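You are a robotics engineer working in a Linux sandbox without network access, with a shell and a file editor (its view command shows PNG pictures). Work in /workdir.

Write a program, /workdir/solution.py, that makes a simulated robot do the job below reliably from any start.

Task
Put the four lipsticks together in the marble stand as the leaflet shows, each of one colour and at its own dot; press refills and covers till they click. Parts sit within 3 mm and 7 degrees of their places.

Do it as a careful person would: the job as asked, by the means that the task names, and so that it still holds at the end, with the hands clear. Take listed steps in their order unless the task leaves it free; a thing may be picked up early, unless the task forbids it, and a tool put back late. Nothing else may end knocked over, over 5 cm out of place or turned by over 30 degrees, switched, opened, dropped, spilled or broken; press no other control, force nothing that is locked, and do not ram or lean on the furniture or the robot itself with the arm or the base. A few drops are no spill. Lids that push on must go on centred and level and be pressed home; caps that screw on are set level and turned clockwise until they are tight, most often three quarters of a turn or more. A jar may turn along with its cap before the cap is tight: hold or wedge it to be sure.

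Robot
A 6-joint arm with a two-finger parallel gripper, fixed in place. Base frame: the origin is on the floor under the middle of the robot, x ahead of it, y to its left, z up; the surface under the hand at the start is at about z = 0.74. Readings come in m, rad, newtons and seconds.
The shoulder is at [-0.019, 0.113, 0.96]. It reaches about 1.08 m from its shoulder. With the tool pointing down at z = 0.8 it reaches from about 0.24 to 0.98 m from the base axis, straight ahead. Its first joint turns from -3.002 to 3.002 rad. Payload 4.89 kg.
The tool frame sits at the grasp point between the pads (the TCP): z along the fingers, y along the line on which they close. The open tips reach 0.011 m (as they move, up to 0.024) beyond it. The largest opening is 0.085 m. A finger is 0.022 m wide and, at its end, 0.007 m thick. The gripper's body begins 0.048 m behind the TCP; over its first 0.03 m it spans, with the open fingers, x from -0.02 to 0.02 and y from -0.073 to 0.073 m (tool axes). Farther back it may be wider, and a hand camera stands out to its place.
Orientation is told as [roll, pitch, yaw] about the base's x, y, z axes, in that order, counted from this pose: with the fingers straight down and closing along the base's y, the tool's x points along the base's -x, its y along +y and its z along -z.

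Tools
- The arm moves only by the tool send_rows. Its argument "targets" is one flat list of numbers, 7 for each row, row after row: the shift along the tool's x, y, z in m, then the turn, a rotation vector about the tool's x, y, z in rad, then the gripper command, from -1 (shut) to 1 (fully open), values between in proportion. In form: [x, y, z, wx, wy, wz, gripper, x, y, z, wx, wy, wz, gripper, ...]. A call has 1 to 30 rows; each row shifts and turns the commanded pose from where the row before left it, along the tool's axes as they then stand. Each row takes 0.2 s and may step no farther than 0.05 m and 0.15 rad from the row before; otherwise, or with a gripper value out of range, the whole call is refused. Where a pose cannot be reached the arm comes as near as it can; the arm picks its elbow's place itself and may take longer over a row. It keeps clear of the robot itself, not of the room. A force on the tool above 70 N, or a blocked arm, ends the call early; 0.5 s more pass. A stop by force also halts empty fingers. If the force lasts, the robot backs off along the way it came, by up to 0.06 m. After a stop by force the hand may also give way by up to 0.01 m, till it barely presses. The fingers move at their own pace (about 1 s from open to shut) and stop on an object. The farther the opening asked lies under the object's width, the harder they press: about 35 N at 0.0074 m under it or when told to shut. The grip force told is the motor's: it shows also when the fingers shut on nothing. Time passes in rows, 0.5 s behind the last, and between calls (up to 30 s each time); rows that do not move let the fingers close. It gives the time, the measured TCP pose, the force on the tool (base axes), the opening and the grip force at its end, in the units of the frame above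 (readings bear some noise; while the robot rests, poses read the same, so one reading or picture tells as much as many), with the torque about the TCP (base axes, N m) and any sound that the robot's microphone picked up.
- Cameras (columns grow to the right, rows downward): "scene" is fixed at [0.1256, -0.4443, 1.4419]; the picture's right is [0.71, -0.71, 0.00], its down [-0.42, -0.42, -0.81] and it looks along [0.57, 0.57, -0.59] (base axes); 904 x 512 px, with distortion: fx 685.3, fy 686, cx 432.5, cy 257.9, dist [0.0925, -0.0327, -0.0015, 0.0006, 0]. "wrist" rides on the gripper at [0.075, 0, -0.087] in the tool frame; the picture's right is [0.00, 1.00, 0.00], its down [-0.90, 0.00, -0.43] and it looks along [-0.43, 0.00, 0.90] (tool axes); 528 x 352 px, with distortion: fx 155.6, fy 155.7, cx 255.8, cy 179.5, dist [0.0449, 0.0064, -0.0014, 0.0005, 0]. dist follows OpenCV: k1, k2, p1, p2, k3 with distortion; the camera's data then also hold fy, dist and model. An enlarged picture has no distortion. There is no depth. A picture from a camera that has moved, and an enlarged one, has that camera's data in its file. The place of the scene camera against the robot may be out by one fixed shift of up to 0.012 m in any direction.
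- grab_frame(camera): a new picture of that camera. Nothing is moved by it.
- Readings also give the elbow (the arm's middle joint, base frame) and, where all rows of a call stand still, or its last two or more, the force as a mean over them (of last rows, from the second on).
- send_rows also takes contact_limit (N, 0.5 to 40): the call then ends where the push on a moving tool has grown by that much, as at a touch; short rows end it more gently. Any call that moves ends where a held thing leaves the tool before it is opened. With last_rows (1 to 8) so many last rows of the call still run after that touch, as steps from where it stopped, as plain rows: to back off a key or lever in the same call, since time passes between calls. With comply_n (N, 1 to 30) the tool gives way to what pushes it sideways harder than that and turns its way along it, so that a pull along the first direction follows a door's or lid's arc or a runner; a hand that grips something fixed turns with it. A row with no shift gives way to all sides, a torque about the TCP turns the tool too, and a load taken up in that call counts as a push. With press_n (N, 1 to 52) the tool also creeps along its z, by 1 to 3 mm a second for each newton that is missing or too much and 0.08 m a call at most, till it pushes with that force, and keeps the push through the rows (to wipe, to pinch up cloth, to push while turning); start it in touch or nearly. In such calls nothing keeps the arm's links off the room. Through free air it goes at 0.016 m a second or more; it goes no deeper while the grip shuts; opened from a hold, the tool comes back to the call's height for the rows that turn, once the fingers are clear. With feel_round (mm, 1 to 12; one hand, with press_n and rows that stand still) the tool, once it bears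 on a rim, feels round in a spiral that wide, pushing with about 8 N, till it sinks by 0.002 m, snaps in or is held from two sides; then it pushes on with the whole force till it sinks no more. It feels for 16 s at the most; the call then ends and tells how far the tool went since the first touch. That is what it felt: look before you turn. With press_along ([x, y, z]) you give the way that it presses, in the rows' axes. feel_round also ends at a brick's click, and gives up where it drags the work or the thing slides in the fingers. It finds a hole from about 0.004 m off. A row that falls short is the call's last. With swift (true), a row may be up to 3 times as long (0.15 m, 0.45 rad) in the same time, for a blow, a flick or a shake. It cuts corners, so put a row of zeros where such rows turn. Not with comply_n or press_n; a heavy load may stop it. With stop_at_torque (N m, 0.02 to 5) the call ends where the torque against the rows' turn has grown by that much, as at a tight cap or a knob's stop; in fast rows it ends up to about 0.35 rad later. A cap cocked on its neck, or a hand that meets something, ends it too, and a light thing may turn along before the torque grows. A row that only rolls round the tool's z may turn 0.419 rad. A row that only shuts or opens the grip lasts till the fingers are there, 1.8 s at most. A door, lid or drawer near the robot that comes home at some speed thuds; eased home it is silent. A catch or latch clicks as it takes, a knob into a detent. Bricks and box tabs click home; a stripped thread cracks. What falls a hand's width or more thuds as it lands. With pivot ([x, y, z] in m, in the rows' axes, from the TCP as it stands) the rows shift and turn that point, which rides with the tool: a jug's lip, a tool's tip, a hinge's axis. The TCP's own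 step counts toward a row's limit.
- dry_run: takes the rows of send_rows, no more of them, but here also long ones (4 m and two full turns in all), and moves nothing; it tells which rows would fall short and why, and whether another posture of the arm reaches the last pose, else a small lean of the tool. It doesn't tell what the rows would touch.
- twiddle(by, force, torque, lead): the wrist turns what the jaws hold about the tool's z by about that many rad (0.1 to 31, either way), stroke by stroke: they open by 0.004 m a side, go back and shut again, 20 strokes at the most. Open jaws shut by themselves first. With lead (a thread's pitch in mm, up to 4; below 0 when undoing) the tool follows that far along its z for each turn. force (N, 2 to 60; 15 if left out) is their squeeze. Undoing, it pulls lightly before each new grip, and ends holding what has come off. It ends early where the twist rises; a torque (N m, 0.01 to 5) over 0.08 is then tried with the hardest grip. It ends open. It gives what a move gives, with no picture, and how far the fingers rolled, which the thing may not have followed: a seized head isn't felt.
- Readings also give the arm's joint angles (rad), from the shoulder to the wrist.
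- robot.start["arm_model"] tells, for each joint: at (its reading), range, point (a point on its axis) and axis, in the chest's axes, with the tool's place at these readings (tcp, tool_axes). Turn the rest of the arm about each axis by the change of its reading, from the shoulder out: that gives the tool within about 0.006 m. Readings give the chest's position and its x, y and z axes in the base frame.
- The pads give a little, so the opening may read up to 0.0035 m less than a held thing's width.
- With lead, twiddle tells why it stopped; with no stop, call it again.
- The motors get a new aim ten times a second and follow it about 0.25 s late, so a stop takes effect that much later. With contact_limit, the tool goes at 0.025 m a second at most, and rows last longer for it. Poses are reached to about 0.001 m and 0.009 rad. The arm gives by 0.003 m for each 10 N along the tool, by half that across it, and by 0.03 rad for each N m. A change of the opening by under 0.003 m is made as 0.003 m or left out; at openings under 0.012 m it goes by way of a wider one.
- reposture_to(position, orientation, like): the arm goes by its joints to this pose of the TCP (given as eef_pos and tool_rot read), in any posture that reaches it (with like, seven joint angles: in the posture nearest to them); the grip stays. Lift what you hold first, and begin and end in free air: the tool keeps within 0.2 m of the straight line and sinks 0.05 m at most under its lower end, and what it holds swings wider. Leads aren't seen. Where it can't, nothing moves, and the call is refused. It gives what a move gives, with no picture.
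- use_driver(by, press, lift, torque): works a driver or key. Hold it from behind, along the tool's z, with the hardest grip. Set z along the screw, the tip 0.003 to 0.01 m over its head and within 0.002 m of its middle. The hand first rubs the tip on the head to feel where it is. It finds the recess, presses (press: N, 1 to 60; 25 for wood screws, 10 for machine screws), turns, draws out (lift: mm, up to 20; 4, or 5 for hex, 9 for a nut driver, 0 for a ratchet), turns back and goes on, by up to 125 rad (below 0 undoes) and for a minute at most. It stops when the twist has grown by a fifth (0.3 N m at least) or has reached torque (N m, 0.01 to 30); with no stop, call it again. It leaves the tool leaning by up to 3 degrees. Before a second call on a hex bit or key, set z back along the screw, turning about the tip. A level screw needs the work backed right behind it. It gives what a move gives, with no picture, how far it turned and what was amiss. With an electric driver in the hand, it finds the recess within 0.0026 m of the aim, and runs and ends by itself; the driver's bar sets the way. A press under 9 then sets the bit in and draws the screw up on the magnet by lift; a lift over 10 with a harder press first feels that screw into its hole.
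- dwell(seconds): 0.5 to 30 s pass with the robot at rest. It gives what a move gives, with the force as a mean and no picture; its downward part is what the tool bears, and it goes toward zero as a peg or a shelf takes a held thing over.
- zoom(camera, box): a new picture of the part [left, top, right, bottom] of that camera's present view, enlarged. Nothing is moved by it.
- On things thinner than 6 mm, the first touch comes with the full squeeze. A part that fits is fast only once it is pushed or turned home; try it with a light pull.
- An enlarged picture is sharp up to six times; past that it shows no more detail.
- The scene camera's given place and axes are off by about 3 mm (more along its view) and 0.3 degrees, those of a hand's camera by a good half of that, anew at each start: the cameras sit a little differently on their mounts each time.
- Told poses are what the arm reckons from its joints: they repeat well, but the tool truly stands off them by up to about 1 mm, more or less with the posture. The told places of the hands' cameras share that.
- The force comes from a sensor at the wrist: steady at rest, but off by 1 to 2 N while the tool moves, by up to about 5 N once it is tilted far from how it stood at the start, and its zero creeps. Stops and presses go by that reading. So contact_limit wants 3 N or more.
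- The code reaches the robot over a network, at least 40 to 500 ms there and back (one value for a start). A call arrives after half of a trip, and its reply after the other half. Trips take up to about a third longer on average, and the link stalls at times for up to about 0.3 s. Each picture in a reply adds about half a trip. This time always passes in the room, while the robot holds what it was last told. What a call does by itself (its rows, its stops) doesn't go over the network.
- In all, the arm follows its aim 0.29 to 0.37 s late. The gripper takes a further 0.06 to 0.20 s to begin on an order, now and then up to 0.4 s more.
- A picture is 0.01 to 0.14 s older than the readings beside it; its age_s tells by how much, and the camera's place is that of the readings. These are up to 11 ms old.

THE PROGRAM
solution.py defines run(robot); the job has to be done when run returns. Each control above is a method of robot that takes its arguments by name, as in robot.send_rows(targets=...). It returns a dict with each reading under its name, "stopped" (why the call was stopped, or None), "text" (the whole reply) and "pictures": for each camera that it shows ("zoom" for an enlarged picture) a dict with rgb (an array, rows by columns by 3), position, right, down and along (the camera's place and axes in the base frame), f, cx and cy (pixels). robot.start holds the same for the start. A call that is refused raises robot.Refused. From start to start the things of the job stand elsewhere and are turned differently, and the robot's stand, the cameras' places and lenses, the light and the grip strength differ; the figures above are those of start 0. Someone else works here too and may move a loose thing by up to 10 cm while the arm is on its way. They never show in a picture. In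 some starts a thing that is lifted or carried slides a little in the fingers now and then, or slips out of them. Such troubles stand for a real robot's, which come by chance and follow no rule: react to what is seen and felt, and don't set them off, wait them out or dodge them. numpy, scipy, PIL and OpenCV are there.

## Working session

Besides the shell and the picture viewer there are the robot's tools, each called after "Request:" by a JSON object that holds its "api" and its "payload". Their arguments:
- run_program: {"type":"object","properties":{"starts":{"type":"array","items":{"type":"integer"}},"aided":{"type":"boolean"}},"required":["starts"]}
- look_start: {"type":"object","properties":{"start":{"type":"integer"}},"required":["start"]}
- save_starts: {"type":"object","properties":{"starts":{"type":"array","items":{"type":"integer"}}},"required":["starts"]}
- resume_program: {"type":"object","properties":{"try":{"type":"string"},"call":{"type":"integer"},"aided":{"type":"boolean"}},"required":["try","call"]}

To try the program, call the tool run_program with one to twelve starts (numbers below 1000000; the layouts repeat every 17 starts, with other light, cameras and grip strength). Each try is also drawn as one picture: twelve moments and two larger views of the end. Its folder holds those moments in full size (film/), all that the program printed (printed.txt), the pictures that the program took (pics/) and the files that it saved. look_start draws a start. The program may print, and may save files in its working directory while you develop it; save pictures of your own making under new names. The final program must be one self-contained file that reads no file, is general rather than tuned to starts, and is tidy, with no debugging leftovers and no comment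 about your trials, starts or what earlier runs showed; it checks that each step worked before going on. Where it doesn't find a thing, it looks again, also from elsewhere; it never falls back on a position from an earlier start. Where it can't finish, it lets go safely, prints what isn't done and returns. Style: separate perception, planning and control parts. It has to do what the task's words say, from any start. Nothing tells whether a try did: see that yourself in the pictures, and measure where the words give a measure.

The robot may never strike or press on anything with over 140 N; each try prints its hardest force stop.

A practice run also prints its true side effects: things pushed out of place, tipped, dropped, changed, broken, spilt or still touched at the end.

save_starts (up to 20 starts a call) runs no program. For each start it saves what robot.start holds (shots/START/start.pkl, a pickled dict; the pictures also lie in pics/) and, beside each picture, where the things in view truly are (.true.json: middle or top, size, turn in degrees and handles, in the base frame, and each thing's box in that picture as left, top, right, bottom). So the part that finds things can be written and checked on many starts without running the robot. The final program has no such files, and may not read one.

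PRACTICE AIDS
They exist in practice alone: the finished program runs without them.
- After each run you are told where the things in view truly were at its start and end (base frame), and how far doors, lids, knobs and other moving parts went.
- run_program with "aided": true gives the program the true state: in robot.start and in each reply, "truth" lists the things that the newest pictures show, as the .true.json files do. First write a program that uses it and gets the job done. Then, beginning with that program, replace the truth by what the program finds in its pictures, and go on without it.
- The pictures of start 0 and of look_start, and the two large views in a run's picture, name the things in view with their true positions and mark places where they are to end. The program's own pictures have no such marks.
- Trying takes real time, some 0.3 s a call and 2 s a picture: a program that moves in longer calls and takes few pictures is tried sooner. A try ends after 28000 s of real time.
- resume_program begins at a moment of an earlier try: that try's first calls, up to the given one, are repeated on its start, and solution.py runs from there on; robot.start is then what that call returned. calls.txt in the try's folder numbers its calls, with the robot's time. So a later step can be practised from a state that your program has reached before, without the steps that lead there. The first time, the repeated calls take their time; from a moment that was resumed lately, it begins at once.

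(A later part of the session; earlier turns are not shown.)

```bash
cd /workdir && ls && wc -l src/*.py exp/util.py && cat mk.sh && cat src/00_head.py src/10_models.py
```

```text
__pycache__
dev.py
ed.py
exp
mk.sh
my
pics
py
runs
sheet.py
shots
solution.py
src
start0
  152 src/00_head.py
  267 src/10_models.py
  231 src/20_views.py
  306 src/30_parts.py
  160 src/40_arm.py
  266 src/50_grasp.py
  109 src/60_hand.py
  438 src/70_task.py
   43 exp/util.py
 1972 total
#!/bin/bash
cd /workdir; cat src/*.py exp/util.py $@ > solution.py; python3 -m pyflakes solution.py 2>/dev/null || python3 -m py_compile solution.py
"""Put four lipsticks together in the marble stand: cases, then refills, then covers.

Sections: geometry, models, perception, planning, control, task.
Lengths are in metres.  A pose is a 4 x 4 matrix in the base frame.  A part's own
frame has its origin at the end that goes down in the stand and its z pointing up.
"""
import itertools
from collections import defaultdict
from dataclasses import dataclass, field

import cv2
import numpy as np
from scipy.ndimage import gaussian_filter1d
from scipy.spatial.transform import Rotation

# ======================================================================== geometry

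MM = 1e-3
DEG = np.pi / 180
X_AXIS, Y_AXIS, UP = np.eye(3)
TOOL_DOWN = np.diag([-1.0, 1.0, -1.0])


def norm(v):
    return np.linalg.norm(v, axis=-1)


def dot(a, b):
    return np.sum(a * b, axis=-1)


def unit(v):
    v = np.asarray(v, float)
    return v / np.maximum(norm(v), 1e-12)[..., None]


def turn(vector):
    """Rotation matrix of a rotation vector."""
    return Rotation.from_rotvec(vector).as_matrix()


def turn_vector(rotation):
    return Rotation.from_matrix(rotation).as_rotvec()


def angle_between(a, b):
    return np.arccos(np.clip(dot(unit(a), unit(b)), -1, 1))


def turn_onto(a, b):
    """The smallest rotation that takes direction a to direction b."""
    axis = np.cross(a, b)
    if norm(axis) < 1e-9:
        axis = np.cross(a, [0.6, 0.48, 0.64])
    return turn(unit(axis) * angle_between(a, b))


def heading(angle):
    return np.stack([np.cos(angle), np.sin(angle), np.zeros_like(angle)], axis=-1)


def frame(rotation=np.eye(3), position=(0, 0, 0)):
    rotation, position = np.asarray(rotation), np.asarray(position)
    pose = np.zeros(np.broadcast_shapes(rotation.shape[:-2], position.shape[:-1]) + (4, 4))
    pose[..., :3, :3], pose[..., :3, 3], pose[..., 3, 3] = rotation, position, 1
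    return pose


def axis_frame(axis, position, towards=(0.6, 0.48, 0.64)):
    """A pose with its z along the axis and its x as near as can be to `towards`."""
    z = unit(axis)
    y = unit(np.cross(z, towards))
    return frame(np.stack([np.cross(y, z), y, z], axis=-1), position)


def invert(pose):
    back = np.swapaxes(pose[..., :3, :3], -1, -2)
    return frame(back, -(back @ pose[..., :3, 3:])[..., 0])


def apply(pose, points):
    return np.asarray(points) @ pose[:3, :3].T + pose[:3, 3]


def apply_each(poses, points):
    """Every pose applied to every point: (poses, points, 3)."""
    return points @ np.swapaxes(poses[:, :3, :3], 1, 2) + poses[:, None, :3, 3]


def shifted(pose, shift):
    return frame(pose[..., :3, :3], pose[..., :3, 3] + shift)


def twisted(pose, twist):
    """The pose after a small shift and turn along its own axes."""
    return pose @ frame(turn(twist[3:]), twist[:3])


def grid(*axes):
    return np.array(list(itertools.product(*axes)), float)


class Box:
    """A box between two corners, given in the axes of a pose."""

    def __init__(self, pose, low, high):
        low, high = np.asarray(low, float), np.asarray(high, float)
        self.pose = pose @ frame(position=(low + high) / 2)
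        self.half = (high - low) / 2

    def distance(self, points):
        out = np.abs((points - self.pose[:3, 3]) @ self.pose[:3, :3]) - self.half
        return norm(np.maximum(out, 0)) + np.minimum(out.max(axis=-1), 0)

    def corners(self):
        return apply(self.pose, grid(*[(-h, h) for h in self.half]))

    def entry(self, origin, rays):
        """How far each ray from the origin goes before it meets the box."""
        start, rays = apply(invert(self.pose), origin), rays @ self.pose[:3, :3] + 1e-9
        first, second = (-self.half - start) / rays, (self.half - start) / rays
        near, far = np.minimum(first, second).max(axis=-1), np.maximum(first, second).min(axis=-1)
        return np.where((near < far) & (near > 0), near, np.inf)


class Cylinder:
    """A cylinder round the z axis of a pose."""

    def __init__(self, pose, low, high, radius):
        self.pose = pose @ frame(position=UP * (low + high) / 2)
        self.half, self.radius = (high - low) / 2, radius

    def distance(self, points):
        local = (points - self.pose[:3, 3]) @ self.pose[:3, :3]
        side, end = norm(local[..., :2]) - self.radius, np.abs(local[..., 2]) - self.half
        return np.hypot(np.maximum(side, 0), np.maximum(end, 0)) + np.minimum(np.maximum(side, end), 0)

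    def corners(self):
        rim = self.radius * heading(np.arange(0, 360, 15) * DEG)
        return apply(self.pose, np.vstack([rim - UP * self.half, rim + UP * self.half]))


def distance_to(solids, points):
    """Signed distance from each point to the nearest solid."""
    nearest = np.full(points.shape[:-1], 1.0)
    for solid in solids:
        np.minimum(nearest, solid.distance(points), out=nearest)
    return nearest


def solids_near(solids, point, reach):
    return [solid for solid in solids if solid.distance(point) < reach]


# ========================================================================== models
# Shapes only.  Where things are is measured in every run.

def circle_outline(centre, radius, count=32):
    """Points and tangents of a level circle."""
    angles = np.linspace(0, 2 * np.pi, count, endpoint=False)
    return centre + radius * heading(angles), heading(angles + np.pi / 2)


def line_outline(start, end, count=12):
    start, end = np.asarray(start, float), np.asarray(end, float)
    return np.linspace(start, end, count + 2)[1:-1], np.tile(unit(end - start), (count, 1))


def polygon_outline(corners, count=12):
    return joined(line_outline(a, b, count) for a, b in zip(corners, np.roll(corners, -1, axis=0)))


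def top_outline(block):
    (x0, y0, _), (x1, y1, z) = block
    return polygon_outline(np.array([(x0, y0, z), (x1, y0, z), (x1, y1, z), (x0, y1, z)]))


def joined(outlines):
    return tuple(np.vstack(column) for column in zip(*outlines))


# The board's frame: origin on the table under its middle, x towards the leaflet.
BOARD = np.array([(-90, -350, 0), (90, 350, 8)]) * MM
WIDE_TRAY = np.array([(-67, 123, 0), (67, 335, 19.8)]) * MM
NARROW_TRAY = np.array([(-22, -335, 0), (22, -123, 19.8)]) * MM
TRAY_HOLES = [(np.array([x, side * (148 + 54 * k), 19.8]) * MM, radius * MM)
              for x, side, radius in ((-45, 1, 11.5), (45, 1, 7.3), (0, -1, 11.5)) for k in range(4)]
TRAY_HOLE_FLOOR = 11 * MM
BOARD_OUTLINE = joined([top_outline(WIDE_TRAY), top_outline(NARROW_TRAY)]
                       + [circle_outline(*hole) for hole in TRAY_HOLES])
DESK = np.array([(-430, -655, -40), (360, 660, 0)]) * MM      # walls rise at its +x and -y edges
DESK_HEIGHT = 0.74

STAND = np.array([(-36, -97, 8), (30, 97, 34)]) * MM
STAND_HOLES = np.array([(6, y, 34) for y in (-72, -24, 24, 72)]) * MM
STAND_HOLE_DEPTH = 16 * MM
STAND_DOTS = np.array([(-21, y, 34) for y in (-72, -24, 24, 72)]) * MM
STAND_OUTLINE = joined([top_outline(STAND)] + [circle_outline(c, 11 * MM) for c in STAND_HOLES]
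                       + [circle_outline(c, 7.2 * MM) for c in STAND_DOTS])

COLOURS = ("red", "pink", "orange", "purple")
PAINT, GOLD, BLACK = range(3)


class Shape:
    """A turned part.  Its profile runs from the middle of the lower end to that of the upper one,
    as rows of height, radius and the material that follows."""

    def __init__(self, profile, bodies, rims, creases, grip):
        profile = np.array(profile, float)
        self.corners, self.materials = profile[:, :2] * MM, profile[:-1, 2].astype(int)
        self.bodies = np.array(bodies) * MM
        self.length, self.radius = self.bodies[:, 1:].max(axis=0)
        rise, flare = unit(np.diff(self.corners, axis=0)).T
        self.normals = np.column_stack([rise, -flare])
        self.rims, self.creases, self.grip = rims, creases, np.array(grip) * MM
        broad = np.nonzero(norm(np.diff(self.corners, axis=0)) > 1.9 * MM)[0]
        self.skin = [np.concatenate(column) for column in zip(*map(self.band_samples, broad))]

    def band_samples(self, band):
        """Points, normals scaled by area, and materials on the part of a band that can face along x."""
        first, last = self.corners[band:band + 2]
        outward, upward = self.normals[band]
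        rings = int(np.ceil(norm(last - first) / (4.5 * MM)))
        angles = np.arcsin(np.linspace(-0.8, 0.8, 5)) if abs(upward) < 0.3 else np.arange(0, 360, 45) * DEG
        shares = 0.4 / np.cos(angles) if abs(upward) < 0.3 else np.full(8, 45 * DEG)
        heights, radii = (first + (last - first) * (np.arange(rings)[:, None] + 0.5) / rings).T[..., None, None]
        areas = radii * shares[:, None] * norm(last - first) / rings
        points, normals = radii * heading(angles) + heights * UP, areas * (outward * heading(angles) + upward * UP)
        return points.reshape(-1, 3), normals.reshape(-1, 3), np.full(rings * len(angles), self.materials[band])

    def outline(self, eye):
        """Points and tangents of the edges that show from a place in the part's frame."""
        bearing, lines = np.arctan2(eye[1], eye[0]), []
        for (low, radius), (high, other) in zip(self.corners, self.corners[1:]):
            if radius == other and high - low > 8 * MM and norm(eye[:2]) > 2 * radius:
                for side in (1, -1):
                    foot = radius * heading(bearing + side * np.arccos(radius / norm(eye[:2])))
                    lines.append(line_outline(foot + UP * low, foot + UP * high, int((high - low) / (1.5 * MM))))
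        for corner in self.rims + self.creases:
            height, radius = self.corners[corner]
            points, tangents = circle_outline(UP * height, radius, 40)
            sight = unit(eye - points)
            facing = np.column_stack([dot(sight[:, :2], points[:, :2]) / radius, sight[:, 2]])
            facing = facing @ self.normals[corner - 1:corner + 1].T
            shown = (facing.max(axis=1) > 0.1) & ((corner in self.creases) | (facing.min(axis=1) < 0))
            lines.append((points[shown], tangents[shown]))
        points, tangents = joined(lines)
        sights = points[:, None] + unit(eye - points)[:, None] * np.arange(2, 50, 2)[:, None] * MM
        girth = np.interp(sights[..., 2], *self.corners.T, left=0, right=0)
        shown = (norm(sights[..., :2]) > girth - 0.3 * MM).all(axis=1)
        return points[shown], tangents[shown]


SHAPES = {
    "case": Shape([(0, 0, PAINT), (0, 9.3, PAINT), (1.2, 10.5, PAINT), (32.25, 10.5, GOLD), (35.7, 10.5, GOLD),
                   (36, 10.2, GOLD), (36, 7.8, GOLD), (36, 7, PAINT), (36, 0, 0)],
                  bodies=[(0, 36, 10.5)], rims=(1, 2, 4), creases=(3, 5, 6), grip=(1, 36)),
    "refill": Shape([(0, 0, BLACK), (0, 5.2, BLACK), (1.4, 6.5, BLACK), (18, 6.5, GOLD), (18, 8.5, GOLD), (40.4, 8.5, GOLD),
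                     (42, 7.3, GOLD), (42, 6, PAINT), (51, 6, PAINT), (60, 0, 0)],
                    bodies=[(0, 18, 6.5), (18, 42, 8.5), (42, 60, 6)], rims=(1, 2, 5), creases=(4, 6), grip=(18, 40.5)),
    "cover": Shape([(0, 0, PAINT), (0, 10.25, PAINT), (0.45, 10.6, GOLD), (3.05, 10.6, PAINT), (3.15, 10.5, PAINT),
                    (47, 10.5, PAINT), (48, 9.5, PAINT), (48, 0, 0)],
                   bodies=[(0, 48, 10.5)], rims=(1, 5), creases=(2, 3, 6), grip=(0, 47)),
}
KINDS = list(SHAPES)
# The height of a part's lower end over the stand's top when it is home; how far above that it meets
# the rim that guides it; and how far above that it is clear of all that takes it.
HOME = {"case": -STAND_HOLE_DEPTH, "refill": 18 * MM - STAND_HOLE_DEPTH, "cover": 36 * MM - STAND_HOLE_DEPTH}
RIM = {"case": STAND_HOLE_DEPTH, "refill": 18 * MM, "cover": 24 * MM}
CLEAR = {"case": STAND_HOLE_DEPTH, "refill": 18 * MM, "cover": 42 * MM}


@dataclass
class Part:
    kind: str
    colour: str
    pose: np.ndarray

    @property
    def key(self):
        return self.kind, self.colour

    @property
    def shape(self):
        return SHAPES[self.kind]

    @property
    def axis(self):
        return self.pose[:3, 2]

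    @property
    def middle(self):
        return self.pose[:3, 3] + self.axis * self.shape.length / 2

    def at(self, pose):
        return Part(self.kind, self.colour, pose)

    def spine(self, count=7):
        return apply(self.pose, np.linspace(0.1, 0.9, count)[:, None] * UP * self.shape.length)

    def solids(self):
        return [Cylinder(self.pose, *body) for body in self.shape.bodies]

    def corners(self):
        return np.vstack([solid.corners() for solid in self.solids()])

    def box(self, margin):
        reach = self.shape.radius + margin
        return Box(self.pose, (-reach, -reach, -margin), (reach, reach, self.shape.length + margin))


# The arm: link lengths and joint ranges, from the shoulder out.
UPPER_ARM, FOREARM, WRIST_OFFSET, WRIST_LINK, HAND_LENGTH = 0.425, 0.392, 0.134, 0.100, 0.242
JOINT_LOW = np.array([-2.9, -1.5, 0.22, -0.9, 0.45, -2.93])
JOINT_HIGH = np.array([2.9, 1.9, 2.7, 4.5, 2.7, 2.93])
FULL_OPENING = 85 * MM
PAD_HALF_WIDTH, PAD_THICKNESS, PAD_LENGTH = 11 * MM, 7 * MM, 37.5 * MM


def tip_reach(opening):
    """How far the finger tips stand beyond the TCP; they swing forward as they close."""
    sideways = 37.5 * MM - (FULL_OPENING - opening) / 2
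    return np.sqrt((57 * MM) ** 2 - sideways ** 2) - 32.5 * MM


def finger_blocks(opening):
    """Corner pairs, in the tool frame, of the boxes that make up both fingers."""
    inner, tip = opening / 2, tip_reach(opening)
    blocks = np.array([[(-11, 0, -37.5), (11, 7, 0)],
                       [(-7.5, 7, -40), (7.5, 14, -6.5)],
                       [(-14, 2, -50), (14, 15, -38)],
                       [(-14, 15, -60), (14, 34, -44)]]) * MM + (0, inner, tip)
    mirrored = blocks * (1, -1, 1)
    mirrored[:, :, 1] = mirrored[:, ::-1, 1]
    return np.vstack([blocks, mirrored])


def hand_boxes(tool, opening):
    """The fingers and the palm, a little enlarged, as they block the hand camera's view."""
    palm = np.array([(-19, -74, -99), (19, 74, -39)]) * MM
    return [Box(tool, low - MM, high + MM) for low, high in (*finger_blocks(opening), palm)]


def hand_balls(opening):
    """Centres and radii, in the tool frame, of balls that cover the hand behind the fingers."""
    knuckle = np.array([0, opening / 2 + 26 * MM, tip_reach(opening) - 52 * MM])
    elbow = np.array([0, 60 * MM + opening / 15, -70 * MM - opening / 6])
    links = np.linspace(knuckle, elbow, 5)[1:]
    balls = [(*centre * (1, side, 1), 15 * MM) for centre in links for side in (1, -1)]
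    palm = [(0, y, z, 21) for y in (-24, 0, 24) for z in (-52, -72, -90)]
    barrel = [(x, y, z, 22) for x, y in ((20, 0), (-20, 0), (0, 20), (0, -20)) for z in (-118, -140)]
    flange = [(0, 0, z, 42) for z in (-165, -200, -240, -265)]
    camera = [(x, y, z, 14) for x, z in ((74, -99), (86, -94), (88, -108), (58, -112)) for y in (-7, 7)]
    side_box = [(-45, y, z, 14) for y in (-8, 8) for z in (-93, -112)]
    balls = np.vstack([balls, np.array(palm + barrel + flange + camera + side_box) * MM])
    return balls[:, :3], balls[:, 3]


def surface_points(low, high, step):
    """Points spread over the faces of a box."""
    counts = np.maximum(np.ceil((high - low) / step).astype(int) + 1, 2)
    points = grid(*[np.linspace(a, b, n) for a, b, n in zip(low, high, counts)])
    return points[(np.isclose(points, low) | np.isclose(points, high)).any(axis=1)]


# The leaflet leans back from the middle of its lower edge; the basket stands round its middle.
LEAFLET_SHEET = frame(turn(Y_AXIS * 30 * DEG), UP * 3 * MM)
LEAFLET = np.array([(-0.5, -211, -6), (60, 211, 300)]) * MM
LEAFLET_OUTLINE = polygon_outline(apply(LEAFLET_SHEET, np.array(
    [(0, -210, 3), (0, 210, 3), (0, 210, 297), (0, -210, 297)]) * MM), 24)
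BASKET = np.array([(-158, -99.5, 0), (158, 99.5, 81)]) * MM
BASKET_LOAD = np.array([(-140, -75, 0), (140, 105, 140)]) * MM
BASKET_OUTLINE = joined(line_outline(np.array(start) * MM, np.array(end) * MM, 24) for start, end in (
    ((-120, -100, 80), (120, -100, 80)), ((-120, -96.5, 0), (120, -96.5, 0)),
    ((-158, -70, 80), (-158, 60, 80)), ((158, -70, 80), (158, 60, 80))))


@dataclass
class Room:
    """What is known of the work place."""
    board: np.ndarray
    stand: np.ndarray
    leaflet: np.ndarray
    basket: np.ndarray
    parts: dict = field(default_factory=dict)
    grasps_tried: dict = field(default_factory=lambda: defaultdict(list))

    @classmethod
    def around(cls, board):
        """A first guess, to start looking from: the leaflet behind the board and the basket beyond its end."""
        return cls(board, board.copy(), board @ frame(position=X_AXIS * 0.15), board @ frame(position=Y_AXIS * 0.55))

    def furniture(self):
        (x0, y0, _), (x1, y1, _) = DESK
        walls = [((x1, y0, 0), (x1 + 1, y1 + 1, 2)), ((x0 - 1, y0 - 1, 0), (x1, y0, 2))]
        desks = [((x0, y0, -0.5), (x1, y1 + 1, 0)), ((-0.15, y1, 0), (x1, y1 + 1, 0.16))]
        return ([Box(self.board, *block) for block in walls + desks + [BOARD, WIDE_TRAY, NARROW_TRAY]]
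                + [Box(self.stand, *STAND)] + self.bystanders())

    def bystanders(self):
        return [Box(self.leaflet @ LEAFLET_SHEET, *LEAFLET), Box(self.basket, *BASKET), Box(self.basket, *BASKET_LOAD)]

    def floor(self, points):
        """Height of the level top under each point."""
        height = np.full(points.shape[:-1], self.board[2, 3])
        for pose, (low, high) in ((self.board, BOARD), (self.board, WIDE_TRAY), (self.board, NARROW_TRAY), (self.stand, STAND)):
            local = apply(invert(pose), points)[..., :2]
            height[np.all((local > low[:2]) & (local < high[:2]), axis=-1)] = pose[2, 3] + high[2]
        return height

    def holes(self):
        """Middles of the floors of the holes in the trays and in the stand."""
        trays = np.array([centre * (1, 1, 0) + UP * TRAY_HOLE_FLOOR for centre, _ in TRAY_HOLES])
        return np.vstack([apply(self.board, trays), apply(self.stand, STAND_HOLES - UP * STAND_HOLE_DEPTH)])

    def solids(self, without=None):
        return self.furniture() + [solid for part in self.parts.values() if without is None or part.key != without.key
                                   for solid in part.solids()]
```

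```bash
cd /workdir && cat src/20_views.py
```

```text
# ====================================================================== perception

def camera_pose(picture):
    axes = np.column_stack([picture["right"], picture["down"], picture["along"]])
    return frame(Rotation.from_matrix(axes).as_matrix(), picture["position"])


def mosaic(tiles):
    """One picture out of enlarged pictures that were taken from the same place."""
    if len(tiles) == 1:
        return tiles[0]
    focal = min(tile["f"] for tile in tiles)
    lows = [-np.array([tile["cx"], tile["cy"]]) * focal / tile["f"] for tile in tiles]
    highs = [low + np.array(tile["rgb"].shape[1::-1]) * focal / tile["f"] for low, tile in zip(lows, tiles)]
    origin = np.floor(np.min(lows, axis=0))
    size = tuple(int(n) for n in np.max(highs, axis=0) - origin)
    total, cover = np.zeros(size[::-1] + (3,), np.float32), np.zeros(size[::-1], np.float32)
    for tile, low in zip(tiles, lows):
        scale = focal / tile["f"]
        warp = np.column_stack([np.eye(2) * scale, low - origin + (scale - 1) / 2])
        inside = cv2.warpAffine(np.pad(np.ones(np.subtract(tile["rgb"].shape[:2], 4), np.float32), 2), warp, size)
        rgb = cv2.warpAffine(np.float32(tile["rgb"]), warp, size, flags=cv2.INTER_CUBIC)
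        shared = (inside > 0.99) & (cover > 0.99)
        if shared.sum() > 200:
            rgb *= np.median((total[shared] / cover[shared, None] + 1) / (rgb[shared] + 1))
        total += inside[..., None] * rgb
        cover += inside
    return dict(tiles[0], rgb=np.clip(total / np.maximum(cover, 1e-3)[..., None], 0, 255), covered=cover > 0.5,
                f=focal, cx=-origin[0], cy=-origin[1])


class View:
    """One picture, with the camera pose that it was taken from."""

    def __init__(self, picture, mount=np.eye(4)):
        self.rgb = np.asarray(picture["rgb"], np.float32)
        self.told = camera_pose(picture)
        self.pose = self.told @ mount
        self.focal = picture["f"]
        self.centre = np.array([picture["cx"], picture["cy"]]) - 0.5
        self.radial = picture.get("dist", (0, 0))[:2]
        self.size = np.array(self.rgb.shape[1::-1])
        self.free = np.float32(picture.get("covered", np.ones(self.rgb.shape[:2])))

    def project(self, points):
        """Pixels of the points; those behind the camera land far outside."""
        local = (points - self.pose[:3, 3]) @ self.pose[:3, :3]
        flat = local[..., :2] / np.maximum(local[..., 2:], 1e-3)
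        if self.radial[0]:
            spread = np.minimum(dot(flat, flat), 4)[..., None]
            flat = flat * (1 + self.radial[0] * spread + self.radial[1] * spread ** 2 * (spread < 2))
        return np.clip(self.focal * flat + self.centre, -1e4, 1e4)

    def hide(self, solids):
        """Mark the outlines of near things as blocking the view."""
        for solid in solids:
            cv2.fillConvexPoly(self.free, cv2.convexHull(self.project(solid.corners()).astype(np.int32)), 0)
        return self

    def sample(self, image, pixels, method=cv2.INTER_LINEAR):
        """Values of an image at the pixels (rows, columns, 2); zero outside it."""
        return cv2.remap(image, pixels.astype(np.float32), None, method)

    def sees(self, points):
        pixels = self.project(points).reshape(-1, 1, 2)
        inside = np.all((pixels > 4) & (pixels < self.size - 5), axis=-1)
        return (inside & (self.sample(self.free, pixels) > 0.99)).reshape(points.shape[:-1])

    def find_edges(self, points, tangents, reach):
        """Look across each outline point for the picture's edge, at most `reach` away.

        Returns the direction across the outline, how far along it the edge lies,
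        and a weight that is zero where there is no edge.
        """
        rays = points - self.pose[:3, 3]
        across = unit(np.cross(rays, tangents))
        pixels = self.project(points)
        along = unit(self.project(points + 0.1 * MM * tangents) - pixels)
        normal = along[:, ::-1] * (1, -1)
        scale = dot(self.project(points + 0.1 * MM * across) - pixels, normal) / (0.1 * MM)
        normal, scale = normal * np.sign(scale)[:, None], np.maximum(np.abs(scale), 1)
        span = np.clip(reach * scale, 1.5, 40)[:, None]
        steps = np.arange(-np.ceil(span.max()) - 3, np.ceil(span.max()) + 3.1, 0.5)
        lines = pixels[:, None] + steps[:, None] * normal[:, None]
        profile = sum(self.sample(self.rgb, lines + side * along[:, None], cv2.INTER_CUBIC)
                      for side in (-1.5, 0, 1.5)) / 3
        slope = norm(gaussian_filter1d(profile, 1.4, axis=1, order=1))
        peak = (slope >= np.roll(slope, 1, axis=1)) & (slope > np.roll(slope, -1, axis=1))
        merit = slope * peak * (np.abs(steps) <= span) * np.exp(-(steps / span) ** 2)
        best, row = np.clip(merit.argmax(axis=1), 1, len(steps) - 2), np.arange(len(points))
        before, top, after = (slope[row, best + k] for k in (-1, 0, 1))
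        found = steps[best] + np.clip(0.25 * (before - after) / np.minimum(before - 2 * top + after, -1e-6), -0.5, 0.5)
        weight = np.clip((top - 1.5) / 5, 0, 1) * (merit.max(axis=1) > 0)
        return across, found / scale, weight, 1 / scale


def outline_in_sight(view, pose, outline, blockers):
    points, tangents = apply(pose, outline[0]), outline[1] @ pose[:3, :3].T
    keep = view.sees(points)
    if len(blockers):
        sight = unit(view.pose[:3, 3] - points)[:, None] * (np.arange(1.5, 70, 3) * MM)[:, None]
        keep &= distance_to(blockers, points[:, None] + sight).min(axis=1) > -0.3 * MM
    return points[keep], tangents[keep]


def edge_equations(view, pose, outline, reach, blockers=()):
    """Linear equations for a twist of a body (6) and of the camera's mount (6)."""
    points, tangents = outline_in_sight(view, pose, outline, blockers)
    if not len(points):
        return np.zeros((0, 12)), np.zeros(0), np.zeros(0), np.zeros(0)
    across, miss, weight, pixel = view.find_edges(points, tangents, reach)

    def lever(origin):
        axes = origin[:3, :3]
        return np.hstack([across @ axes, np.cross(points - origin[:3, 3], across) @ axes])

    return np.hstack([lever(pose), -lever(view.pose)]), miss, weight, pixel


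def solve_edges(equations, reach, spread, drift):
    """Robust least squares with a prior; returns the step and the share of edges that fit."""
    rows, miss, weight, pixel = (np.concatenate(column) for column in zip(*equations))
    noise, prior = 0.1 * MM + 0.5 * pixel, 1 / np.square(spread)
    step = np.zeros(len(spread))
    rows = rows[:, :len(spread)]
    for softness in (1, 0.5, 0.3, 0.2, 0.2):
        trust = weight / noise ** 2 / (1 + ((miss - rows @ step) / np.maximum(softness * reach, noise / 2)) ** 2)
        step = np.linalg.solve(rows.T @ (rows * trust[:, None]) + np.diag(prior),
                               rows.T @ (trust * miss) - prior * drift)
    fitting = (np.abs(miss - rows @ step) < 0.15 * MM + pixel) & (weight > 0.2)
    return step, fitting.sum() / max(len(miss), 20)


def fit_outline(views, pose, outline_for, reaches, spread, blockers=()):
    """Move a body until its outline lies on the pictures' edges; returns the pose and the fit's share."""
    drift, share = np.zeros(6), 0.0
    for reach in np.array(reaches) * MM:
        equations = [edge_equations(view, pose, outline_for(apply(invert(pose), view.pose[:3, 3])), reach, blockers)
                     for view in views]
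        step, share = solve_edges(equations, reach, spread, drift)
        pose, drift = twisted(pose, step), drift + step
    return pose, share


def table_spread(shift, yaw, lift=0.01 * MM, lean=1e-5):
    """Prior for a thing that rests on a level top."""
    return np.array([shift, shift, lift, lean, lean, yaw])


def search_outline(views, pose, outline, offsets):
    """Fit a thing that stands on the desk from several starting places and keep the best fit."""
    spread = table_spread(0.03, 0.05)
    starts = [fit_outline(views, pose @ frame(position=offset), lambda eye: outline, (18, 10, 4), spread)
              for offset in offsets]
    return fit_outline(views, max(starts, key=lambda fit: fit[1])[0], lambda eye: outline, (4, 2, 2), spread)


def calibrate(views, board, stand):
    """Fit the board, the stand and the error of the hand camera's mount together."""
    mount, drift = np.eye(4), np.zeros(18)
    spread = np.concatenate([table_spread(0.02, 0.05, 0.01, 3e-4), [3 * MM] * 3 + [0.006] * 3,
                             table_spread(0.02, 0.05)])
    share = 0.0
    for reach in np.array([8, 6, 4, 3, 2, 1.5, 1, 1]) * MM:
        equations = []
        for view in views:
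            rows, *rest = edge_equations(view, board, BOARD_OUTLINE, reach)
            equations.append((np.hstack([rows, 0 * rows[:, :6]]), *rest))
            rows, *rest = edge_equations(view, stand, STAND_OUTLINE, reach)
            shared = rows[:, :6] * (0, 0, 1, 0, 0, 0)
            equations.append((np.hstack([shared, rows[:, 6:], rows[:, :6]]), *rest))
        step, share = solve_edges(equations, reach, spread, drift)
        drift += step
        board, mount, stand = twisted(board, step[:6]), twisted(mount, step[6:12]), twisted(stand, step[12:])
        stand[2, 3] = board[2, 3]
        for view in views:
            view.pose = view.told @ mount
    return board, stand, mount, share


def top_down(view, pose, xs, ys):
    """The picture redrawn on the x-y plane of a pose, with a mask of what it covers."""
    points = apply(pose, grid(xs, ys, [0])).reshape(len(xs), len(ys), 3)
    pixels = view.project(points)
    return view.sample(view.rgb, pixels), view.sample(view.free, pixels) > 0.99


def match_pattern(view, around, blocks, half_size, search, angles, cell):
    """Find a level pattern of (block, brightness, woodiness) near a pose; returns the pose and the match."""
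    def cells(half):
        return np.arange(-round(half / cell), round(half / cell) + 1) * cell

    xs, ys = np.meshgrid(cells(half_size[0]), cells(half_size[1]), indexing="ij")
    pattern = np.zeros((2,) + xs.shape, np.float32)
    for (low, high), *look in blocks:
        pattern[:, (xs >= low[0]) & (xs <= high[0]) & (ys >= low[1]) & (ys <= high[1])] = np.array(look)[:, None]
    best = (around, -1.0)
    for angle in angles:
        pose = twisted(around, [0, 0, 0, 0, 0, angle])
        xs, ys = cells(half_size[0] + search), cells(half_size[1] + search)
        rgb, covered = top_down(view, shifted(pose, UP * 18 * MM), xs, ys)
        if covered.sum() < 100:
            continue
        looks = np.log(rgb.mean(axis=2) + 10), np.clip(np.log((rgb[..., 0] + 10) / (rgb[..., 2] + 10)), -0.3, 1)
        match = sum(cv2.matchTemplate(np.where(covered, look, look[covered].mean()) + 1e-3 * np.float32(xs)[:, None],
                                      wanted, cv2.TM_CCOEFF_NORMED) for look, wanted in zip(looks, pattern)) / 2
        _, score, _, (column, row) = cv2.minMaxLoc(match)
        if score > best[1]:
            offset = (np.array([row, column]) - (np.array(match.shape) - 1) / 2) * cell
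            best = (twisted(pose, [*offset, 0, 0, 0, 0]), score)
    return best


def find_board(view, around, search, angles, cell):
    """The dark board with its white trays, on the wooden desk."""
    blocks = [(DESK, 0.8, 1), (BOARD, 0, 0), (WIDE_TRAY, 1, 0.4), (NARROW_TRAY, 1, 0.4), (STAND, 0.8, 0.4)]
    return match_pattern(view, around, blocks, (0.13, 0.39), search, angles, cell)


def find_stand(view, around, search, angles):
    """The bright stand with its dark holes, on the dark board."""
    holes = [((centre - 9 * MM, centre + 9 * MM), 0.4, 0.4) for centre in STAND_HOLES]
    blocks = [(BOARD, 0, 0), (STAND, 0.8, 0.4)] + holes
    pose, match = match_pattern(view, shifted(around, UP * 16 * MM), blocks, (0.05, 0.11), search, angles, 2 * MM)
    return shifted(pose, -UP * 16 * MM), match


def trace_stand(view, stand, blockers):
    return fit_outline([view], stand, lambda eye: STAND_OUTLINE, (4, 2, 1.2, 0.8), table_spread(3 * MM, 0.03), blockers)
```

```bash
cd /workdir && cat src/30_parts.py
```

```text
# How materials look once white is white: mean and covariance of log(R/G), log(B/G) and log(brightness).
LOOKS = np.array([
#LOOKS
    (0.79, 0.11, -0.63, 0.0480, 0.0083, 0.0465, 0.0084, -0.0022, 0.0936),  # red
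    (0.44, 0.15, -0.32, 0.0028, 0.0018, 0.0038, 0.0057, 0.0046, 0.0774),  # pink
    (0.54, -0.35, -0.30, 0.0045, -0.0047, 0.0077, 0.0122, -0.0260, 0.0857),  # orange
    (0.30, 0.36, -0.91, 0.0092, 0.0104, 0.0142, 0.0206, 0.0133, 0.0640),  # purple
    (0.19, -0.40, -0.51, 0.0031, -0.0034, -0.0018, 0.0106, -0.0056, 0.0547),  # gold
    (0.02, 0.04, -1.25, 0.0025, -0.0037, 0.0030, 0.0074, -0.0097, 0.0610),  # black
    (0.11, -0.17, -0.27, 0.0007, -0.0004, -0.0012, 0.0011, -0.0017, 0.0395),  # wood
    (-0.05, 0.09, -0.89, 0.0008, -0.0007, 0.0011, 0.0013, -0.0029, 0.0335),  # slate
    (0.01, -0.00, -0.15, 0.0003, -0.0001, -0.0011, 0.0004, 0.0005, 0.0445),  # white
#END
])


def measure_white(views, board):
    """The colour of the wide tray's top, which is white."""
    points = apply(board, grid(np.linspace(-0.025, 0.025, 8), np.linspace(0.13, 0.33, 20), [WIDE_TRAY[1, 2]]))
    samples = [view.sample(view.rgb, view.project(points)[None])[0, view.sees(points)] for view in views]
    white = np.median(np.vstack(samples), axis=0)
    return white / white.mean()


def colour_features(rgb, white):
    logs = np.log(rgb / np.float32(white) + 8)
    return np.stack([logs[..., 0] - logs[..., 1], logs[..., 2] - logs[..., 1], logs.max(axis=-1) - 5.4], axis=-1)


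def material_votes(rgb, white):
    """For the four paints, gold and black: from 1 where a pixel is of it to -1 where it is not."""
    features, likelihoods = colour_features(rgb, white), []
    for look in LOOKS:
        root = np.linalg.cholesky(np.linalg.inv(look[[[3, 4, 5], [4, 6, 7], [5, 7, 8]]]))
        off = (features - np.float32(look[:3])) @ np.float32(root)
        likelihoods.append(np.float32(np.prod(np.diag(root))) * (1 + np.einsum("...k,...k", off, off) / 8) ** -5.5)
    total = sum(likelihoods)
    return np.stack([(2 * likelihood - total) / (total + 0.05) for likelihood in likelihoods[:6]], axis=-1)


class Clues:
    """What each pixel of a view says about the materials, and how far the furniture is there."""

    def __init__(self, view, white, furniture, shrink=1):
        self.view, self.shrink = view, shrink
        size = tuple(int(n) for n in view.size // shrink)
        rgb, free = (cv2.resize(image[:size[1] * shrink, :size[0] * shrink], size, interpolation=cv2.INTER_AREA)
                     for image in (view.rgb, view.free))
        self.votes = np.pad(material_votes(rgb, white), ((1, 1), (1, 1), (0, 0)))
        coarse = np.subtract(size, 1) // 2 + 1
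        pixels = (np.dstack(np.meshgrid(*map(np.arange, coarse))) * 2 + 1) * shrink - 0.5
        rays = np.float32(unit(np.dstack([(pixels - view.centre) / view.focal, np.ones(coarse[::-1])])) @ view.pose[:3, :3].T)
        depth = np.full(rays.shape[:2], 9.0)
        for box in furniture:
            depth = np.minimum(depth, box.entry(view.pose[:3, 3], rays))
        depth = depth.repeat(2, axis=0).repeat(2, axis=1)[:size[1], :size[0]]
        self.depth = np.pad(np.float32(depth + 3 * MM) * (free > 0.99), 1)

    def at(self, points, channels):
        """The votes at the points, and which of the points are in sight."""
        pixels = ((self.view.project(points) + 0.5) / self.shrink + 1).astype(int)
        rows, columns = np.clip(pixels[..., 1], 0, len(self.depth) - 1), np.clip(pixels[..., 0], 0, len(self.depth.T) - 1)
        return self.votes[rows, columns, channels], norm(points - self.view.pose[:3, 3]) < self.depth[rows, columns]


def support_for(clues, kind, colour, middles, axes):
    """How well the pictures bear out a part at each pose: net supporting area, and area in sight."""
    shape = SHAPES[kind]
    points, normals, materials = shape.skin
    channels = np.array([COLOURS.index(colour), 4, 5])[materials]
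    support, area = np.zeros((2, len(middles)))
    for clue in clues:
        sight = unit(clue.view.pose[:3, 3] - middles)
        poses = axis_frame(axes, middles, sight)
        votes, seen = clue.at(apply_each(poses, points - UP * shape.length / 2), channels)
        weights = np.maximum(np.einsum("nj,njk->nk", sight, poses[:, :3, :3]) @ normals.T, 0) * seen
        support, area = support + dot(weights, votes), area + weights.sum(axis=1)
    return support, area


def improve_pose(clues, kind, colour, middle, axis, spread, random):
    """Random search round a pose; `spread` is for shifts across, shifts upward and turns."""
    for scale in (1, 0.8, 0.6, 0.45, 0.3, 0.2):
        noise = random.normal(size=(2, 120, 3)) * scale
        middles = middle + noise[0] * (spread[0], spread[0], spread[1])
        axes = unit(axis + noise[1] * spread[2])
        best = np.argsort(support_for(clues, kind, colour, middles, axes)[0])[-10:]
        middle, axis = middles[best].mean(axis=0), unit(axes[best].mean(axis=0))
    return middle, axis


@dataclass
class Sighting:
    part: Part
    support: float
    share: float


def sighting(clues, kind, colour, middle, axis):
    (support,), (area,) = support_for(clues, kind, colour, middle[None], axis[None])
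    pose = axis_frame(axis, middle - axis * SHAPES[kind].length / 2)
    return Sighting(Part(kind, colour, pose), support, support / max(area, 2e-4))


def resting_poses(room, kind, seed):
    """Middles and axes of ways in which a part could lie or stand with its paint at the seed."""
    shape = SHAPES[kind]
    painted = (14, 20, 26) if kind == "refill" else (-10, 0, 10)
    bearing, along, across = grid(np.arange(0, 360, 15) * DEG, np.array(painted) * MM, (-4 * MM, 0, 4 * MM)).T
    axes = heading(bearing)
    middles = seed - axes * along[:, None] + np.cross(UP, axes) * across[:, None]
    ends = [room.floor(middles + side * 0.3 * shape.length * axes) for side in (-1, 1)]
    middles[:, 2] = (ends[0] + ends[1]) / 2 + shape.radius
    axes[:, 2] = np.clip((ends[1] - ends[0]) / (0.7 * shape.length), -0.5, 0.5)
    feet = seed + grid(*[np.linspace(-9 * MM, 9 * MM, 5)] * 2, [0])
    feet[:, 2] = room.floor(feet)
    holes = room.holes()
    feet = np.vstack([feet, holes[norm((holes - seed)[:, :2]) < 25 * MM]]) + UP * shape.length / 2
    upright = np.tile(UP, (len(feet), 1))
    return np.vstack([middles, feet, feet]), np.vstack([unit(axes), upright, -upright])


def paint_seeds(clues, room, colour, middle, half, count):
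    """Places in a stretch of the desk where the pictures agree on a paint."""
    xs, ys = (np.arange(-h, h, 4 * MM) for h in half)
    points = middle * (1, 1, 0) + grid(xs, ys, [0]) @ room.board[:3, :3].T
    points = (points + UP * room.floor(points)[:, None])[:, None] + UP * np.array([[8], [16], [26], [38]]) * MM
    total, views = np.zeros((2,) + points.shape[:2])
    for clue in clues:
        votes, seen = clue.at(points, COLOURS.index(colour))
        total, views = total + (votes + 0.5) * seen, views + seen
    agreement = cv2.GaussianBlur((total / (views + 0.7)).reshape(len(xs), len(ys), -1), (0, 0), 0.7).reshape(total.shape)
    points, agreement = points[np.arange(len(points)), agreement.argmax(axis=1)], agreement.max(axis=1)
    points, agreement = points[agreement > 0], agreement[agreement > 0]
    agreement[distance_to(room.bystanders(), points) < 0] = 0
    seeds = []
    while len(seeds) < count and agreement.any():
        seeds.append(points[agreement.argmax()])
        agreement[norm((points - seeds[-1])[:, :2]) < 24 * MM] = 0
    return seeds


def sightings_at(clues, room, kind, colour, seed, random):
    """The best pose of a part at a seed, and the same turned end for end."""
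    clues = [clue for clue in clues if clue.at(seed + UP * 10 * MM, 0)[1]]
    middles, axes = resting_poses(room, kind, seed)
    support, area = support_for(clues, kind, colour, middles, axes)
    best = support.argmax()
    if support[best] <= -0.1 * area[best]:
        return []
    spread = (3 * MM, 1.5 * MM if len(clues) > 1 else 0.3 * MM, 0.12)
    middle, axis = improve_pose(clues, kind, colour, middles[best], axes[best], spread, random)
    poses = [(middle, axis)]
    if kind != "refill":
        poses.append(improve_pose(clues, kind, colour, middle, -axis, np.multiply(spread, 0.6), random))
    return [sighting(clues, kind, colour, *pose) for pose in poses]


def overlapping(first, second):
    return distance_to(first.solids(), second.spine()).min() < 2 * MM


def find_parts(clues, room, colour, kinds, middle, half):
    """The most likely poses of the parts of one colour; a kind that does not show is left out."""
    random = np.random.default_rng(0)
    seeds = paint_seeds(clues, room, colour, middle, half, 3 * len(kinds) + 1)
    choices = [[found for seed in seeds for found in sightings_at(clues, room, kind, colour, seed, random)
                if found.share > 0.15] + [None] for kind in kinds]
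    best, best_support = [], 0
    for choice in itertools.product(*choices):
        choice = [found for found in choice if found]
        support = sum(found.support + 1e-4 for found in choice)
        if support > best_support and not any(overlapping(a.part, b.part) for a, b in itertools.combinations(choice, 2)):
            best, best_support = choice, support
    return best


def read_dots(views, stand, white):
    """The hole in the stand for each colour, from the dots beside the holes."""
    patch = grid(*[np.linspace(-3 * MM, 3 * MM, 4)] * 2, [0])
    misfit = np.zeros((len(STAND_DOTS), len(COLOURS)))
    for index, centre in enumerate(STAND_DOTS):
        points = apply(stand, centre + patch)
        samples = [view.sample(view.rgb, view.project(points)[None])[0, view.sees(points)] for view in views]
        chroma = colour_features(np.median(np.vstack(samples), axis=0), white)[:2]
        misfit[index] = norm(LOOKS[:len(COLOURS), :2] - chroma) ** 2
    order = min(itertools.permutations(range(len(COLOURS))), key=lambda order: misfit[order, range(len(order))].sum())
    return dict(zip(COLOURS, order))


def trace_part(views, part, blockers, reaches=(2, 1.2, 0.8, 0.6), spread=(2 * MM, 2 * MM, 2 * MM, 0.08, 0.08, 1e-5)):
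    """Sharpen a part's pose on its edges; returns the part and the share of its outline that was found."""
    pose, share = fit_outline(views, part.pose, part.shape.outline, reaches, np.array(spread),
                              solids_near(blockers, part.middle, 0.09))
    return part.at(pose), share


def settled(room, part):
    """The part put exactly upright or level on the top that it rests on, if it nearly is."""
    shape, middle = part.shape, part.middle
    if abs(part.axis[2]) > np.cos(10 * DEG):
        holes = room.holes()
        hole = holes[norm((holes - middle)[:, :2]).argmin()]
        floor = hole[2] if norm((hole - middle)[:2]) < 3 * MM else room.floor(middle[None])[0]
        axis, height = UP * np.sign(part.axis[2]), floor + shape.length / 2
    else:
        axis, height = unit(part.axis * (1, 1, 0)), room.floor(middle[None])[0] + shape.radius
    if angle_between(axis, part.axis) > 5 * DEG or abs(height - middle[2]) > 2 * MM:
        return part
    return part.at(axis_frame(axis, (*middle[:2], height) - axis * shape.length / 2))


def recognise(views, clues, room, part, rivals):
    """The part's exact pose near where it was last seen, or None.  `rivals` are kinds it could be mistaken for."""
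    blockers = room.solids(without=part)

    def checked(guess, least_share):
        found, share = trace_part(views, guess, blockers)
        seen, turned = (sighting(clues, *part.key, found.middle, sign * found.axis) for sign in (1, -1))
        if turned.support > seen.support:
            seen, (found, share) = turned, trace_part(views, turned.part, blockers)
        _, latest = trace_part(views[-1:], found, blockers, (0.8,), [0.4 * MM] * 3 + [1e-3] * 3)
        LOG('checked', part.key, share, seen.share, latest)
        coloured = seen.share > (-0.1 if share > 0.85 else 0.2)
        return settled(room, found) if share > least_share and coloured and latest > 0.45 else None

    found = checked(part, 0.8)
    if found is None:
        for seen in find_parts(clues, room, part.colour, rivals, part.middle, (0.045, 0.045)):
            if seen.part.key == part.key:
                found = checked(seen.part, 0.55)
    return found


def between_pads(part, tool):
    """The part squared up between the pads; held by its side, its y is the line on which they close."""
    across = tool[:3, 1]
    middle = part.middle - across * dot(part.middle - tool[:3, 3], across)
    if abs(dot(part.axis, across)) > 0.5:
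        axis, towards = across * np.sign(dot(part.axis, across)), tool[:3, 0]
    else:
        axis = unit(part.axis - across * dot(part.axis, across))
        towards = np.cross(across, axis)
    return part.at(axis_frame(axis, middle - axis * part.shape.length / 2, towards))


def edge_field(view):
    """How much of an edge runs through each pixel, by direction: the terms xx, xy and yy."""
    smooth = cv2.GaussianBlur(view.rgb, (0, 0), 1.5)
    across, down = (cv2.Sobel(smooth, -1, *order, scale=1 / 8) for order in ((1, 0), (0, 1)))
    terms = np.dstack([dot(across, across), dot(across, down), dot(down, down)])
    terms /= (terms[..., 0] + terms[..., 2] + 9)[..., None]
    return cv2.GaussianBlur(terms, (0, 0), 1.2) * view.free[..., None]


def edge_scores(view, edges, part, shifts, blockers):
    """How well a part's outline lies on edges after each of the shifts."""
    outline = part.shape.outline(apply(invert(part.pose), view.pose[:3, 3]))
    points, tangents = outline_in_sight(view, part.pose, outline, blockers)
    if not len(points):
        return np.zeros(len(shifts))
    x, y = unit(view.project(points + 0.1 * MM * tangents) - view.project(points)).T
    pixels = view.project(points + shifts[:, None])
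    strength = dot(view.sample(edges, pixels), np.column_stack([y * y, -2 * x * y, x * x]))
    return (strength - 0.3 * view.sample(view.free, pixels)).sum(axis=1)


def trace_held(view, expected, tool, opening):
    """The pose of a part that may have slid or swung between the pads, and the share of its outline found."""
    expected, edges, fingers = between_pads(expected, tool), edge_field(view), hand_boxes(tool, opening)[:-1]
    hinge, sight = tool[:3, 1], unit(expected.middle - view.pose[:3, 3])
    shifts = grid(np.arange(-12, 12.1, 1.2), np.arange(-14, 14.1, 0.5)) * MM @ np.array([sight, np.cross(hinge, sight)])

    def oddness(shift, swing):
        return 2 * np.log1p((norm(shift) / (2 * MM)) ** 2 + (swing / (3 * DEG)) ** 2)

    def merit(fit):
        return (edge_scores(view, edges, fit[0], np.zeros((1, 3)), fingers)[0] + 30 * fit[1]
                - oddness(fit[0].middle - expected.middle, angle_between(fit[0].axis, expected.axis)))

    guesses = []
    for swing in np.arange(-39, 40, 1.5) * DEG:
        rotation = turn(hinge * swing)
        part = expected.at(frame(rotation, expected.middle - rotation @ expected.middle) @ expected.pose)
        scores = edge_scores(view, edges, part, shifts, fingers) - oddness(shifts, swing)
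        guesses.append((scores.max(), part.at(shifted(part.pose, shifts[scores.argmax()]))))
    spread = np.array([0.5 * MM, 0.3 * MM, 0.5 * MM, 0.01, 0.02, 1e-5])
    fits = [trace_part([view], expected, fingers, (1, 0.7, 0.5, 0.4), spread)]
    fits += [trace_part([view], part, fingers, (0.7, 0.5, 0.4, 0.4), spread * (4, 1, 4, 1, 3, 1))
             for _, part in sorted(guesses, key=lambda guess: -guess[0])[:6]]
    return max(fits, key=merit)


def trace_fitted(view, part, blockers):
    """A part that was put in the stand, at whatever height it shows over its place; None if it does not."""
    blockers = solids_near(blockers, part.middle, 0.09)
    rises = np.arange(0, CLEAR[part.kind], 0.5 * MM)[:, None] * UP
    rise = rises[edge_scores(view, edge_field(view), part, rises, blockers).argmax()]
    for guess in (part, part.at(shifted(part.pose, rise))):
        found, share = trace_part([view], guess, blockers, (2, 1, 0.7), (0.5 * MM, 0.5 * MM, 2 * MM, 0.01, 0.01, 1e-5))
        LOG('height', part.key, (found.middle - part.middle)[2] * 1e3, share)
        if share > 0.68:
            return found
    return None
```

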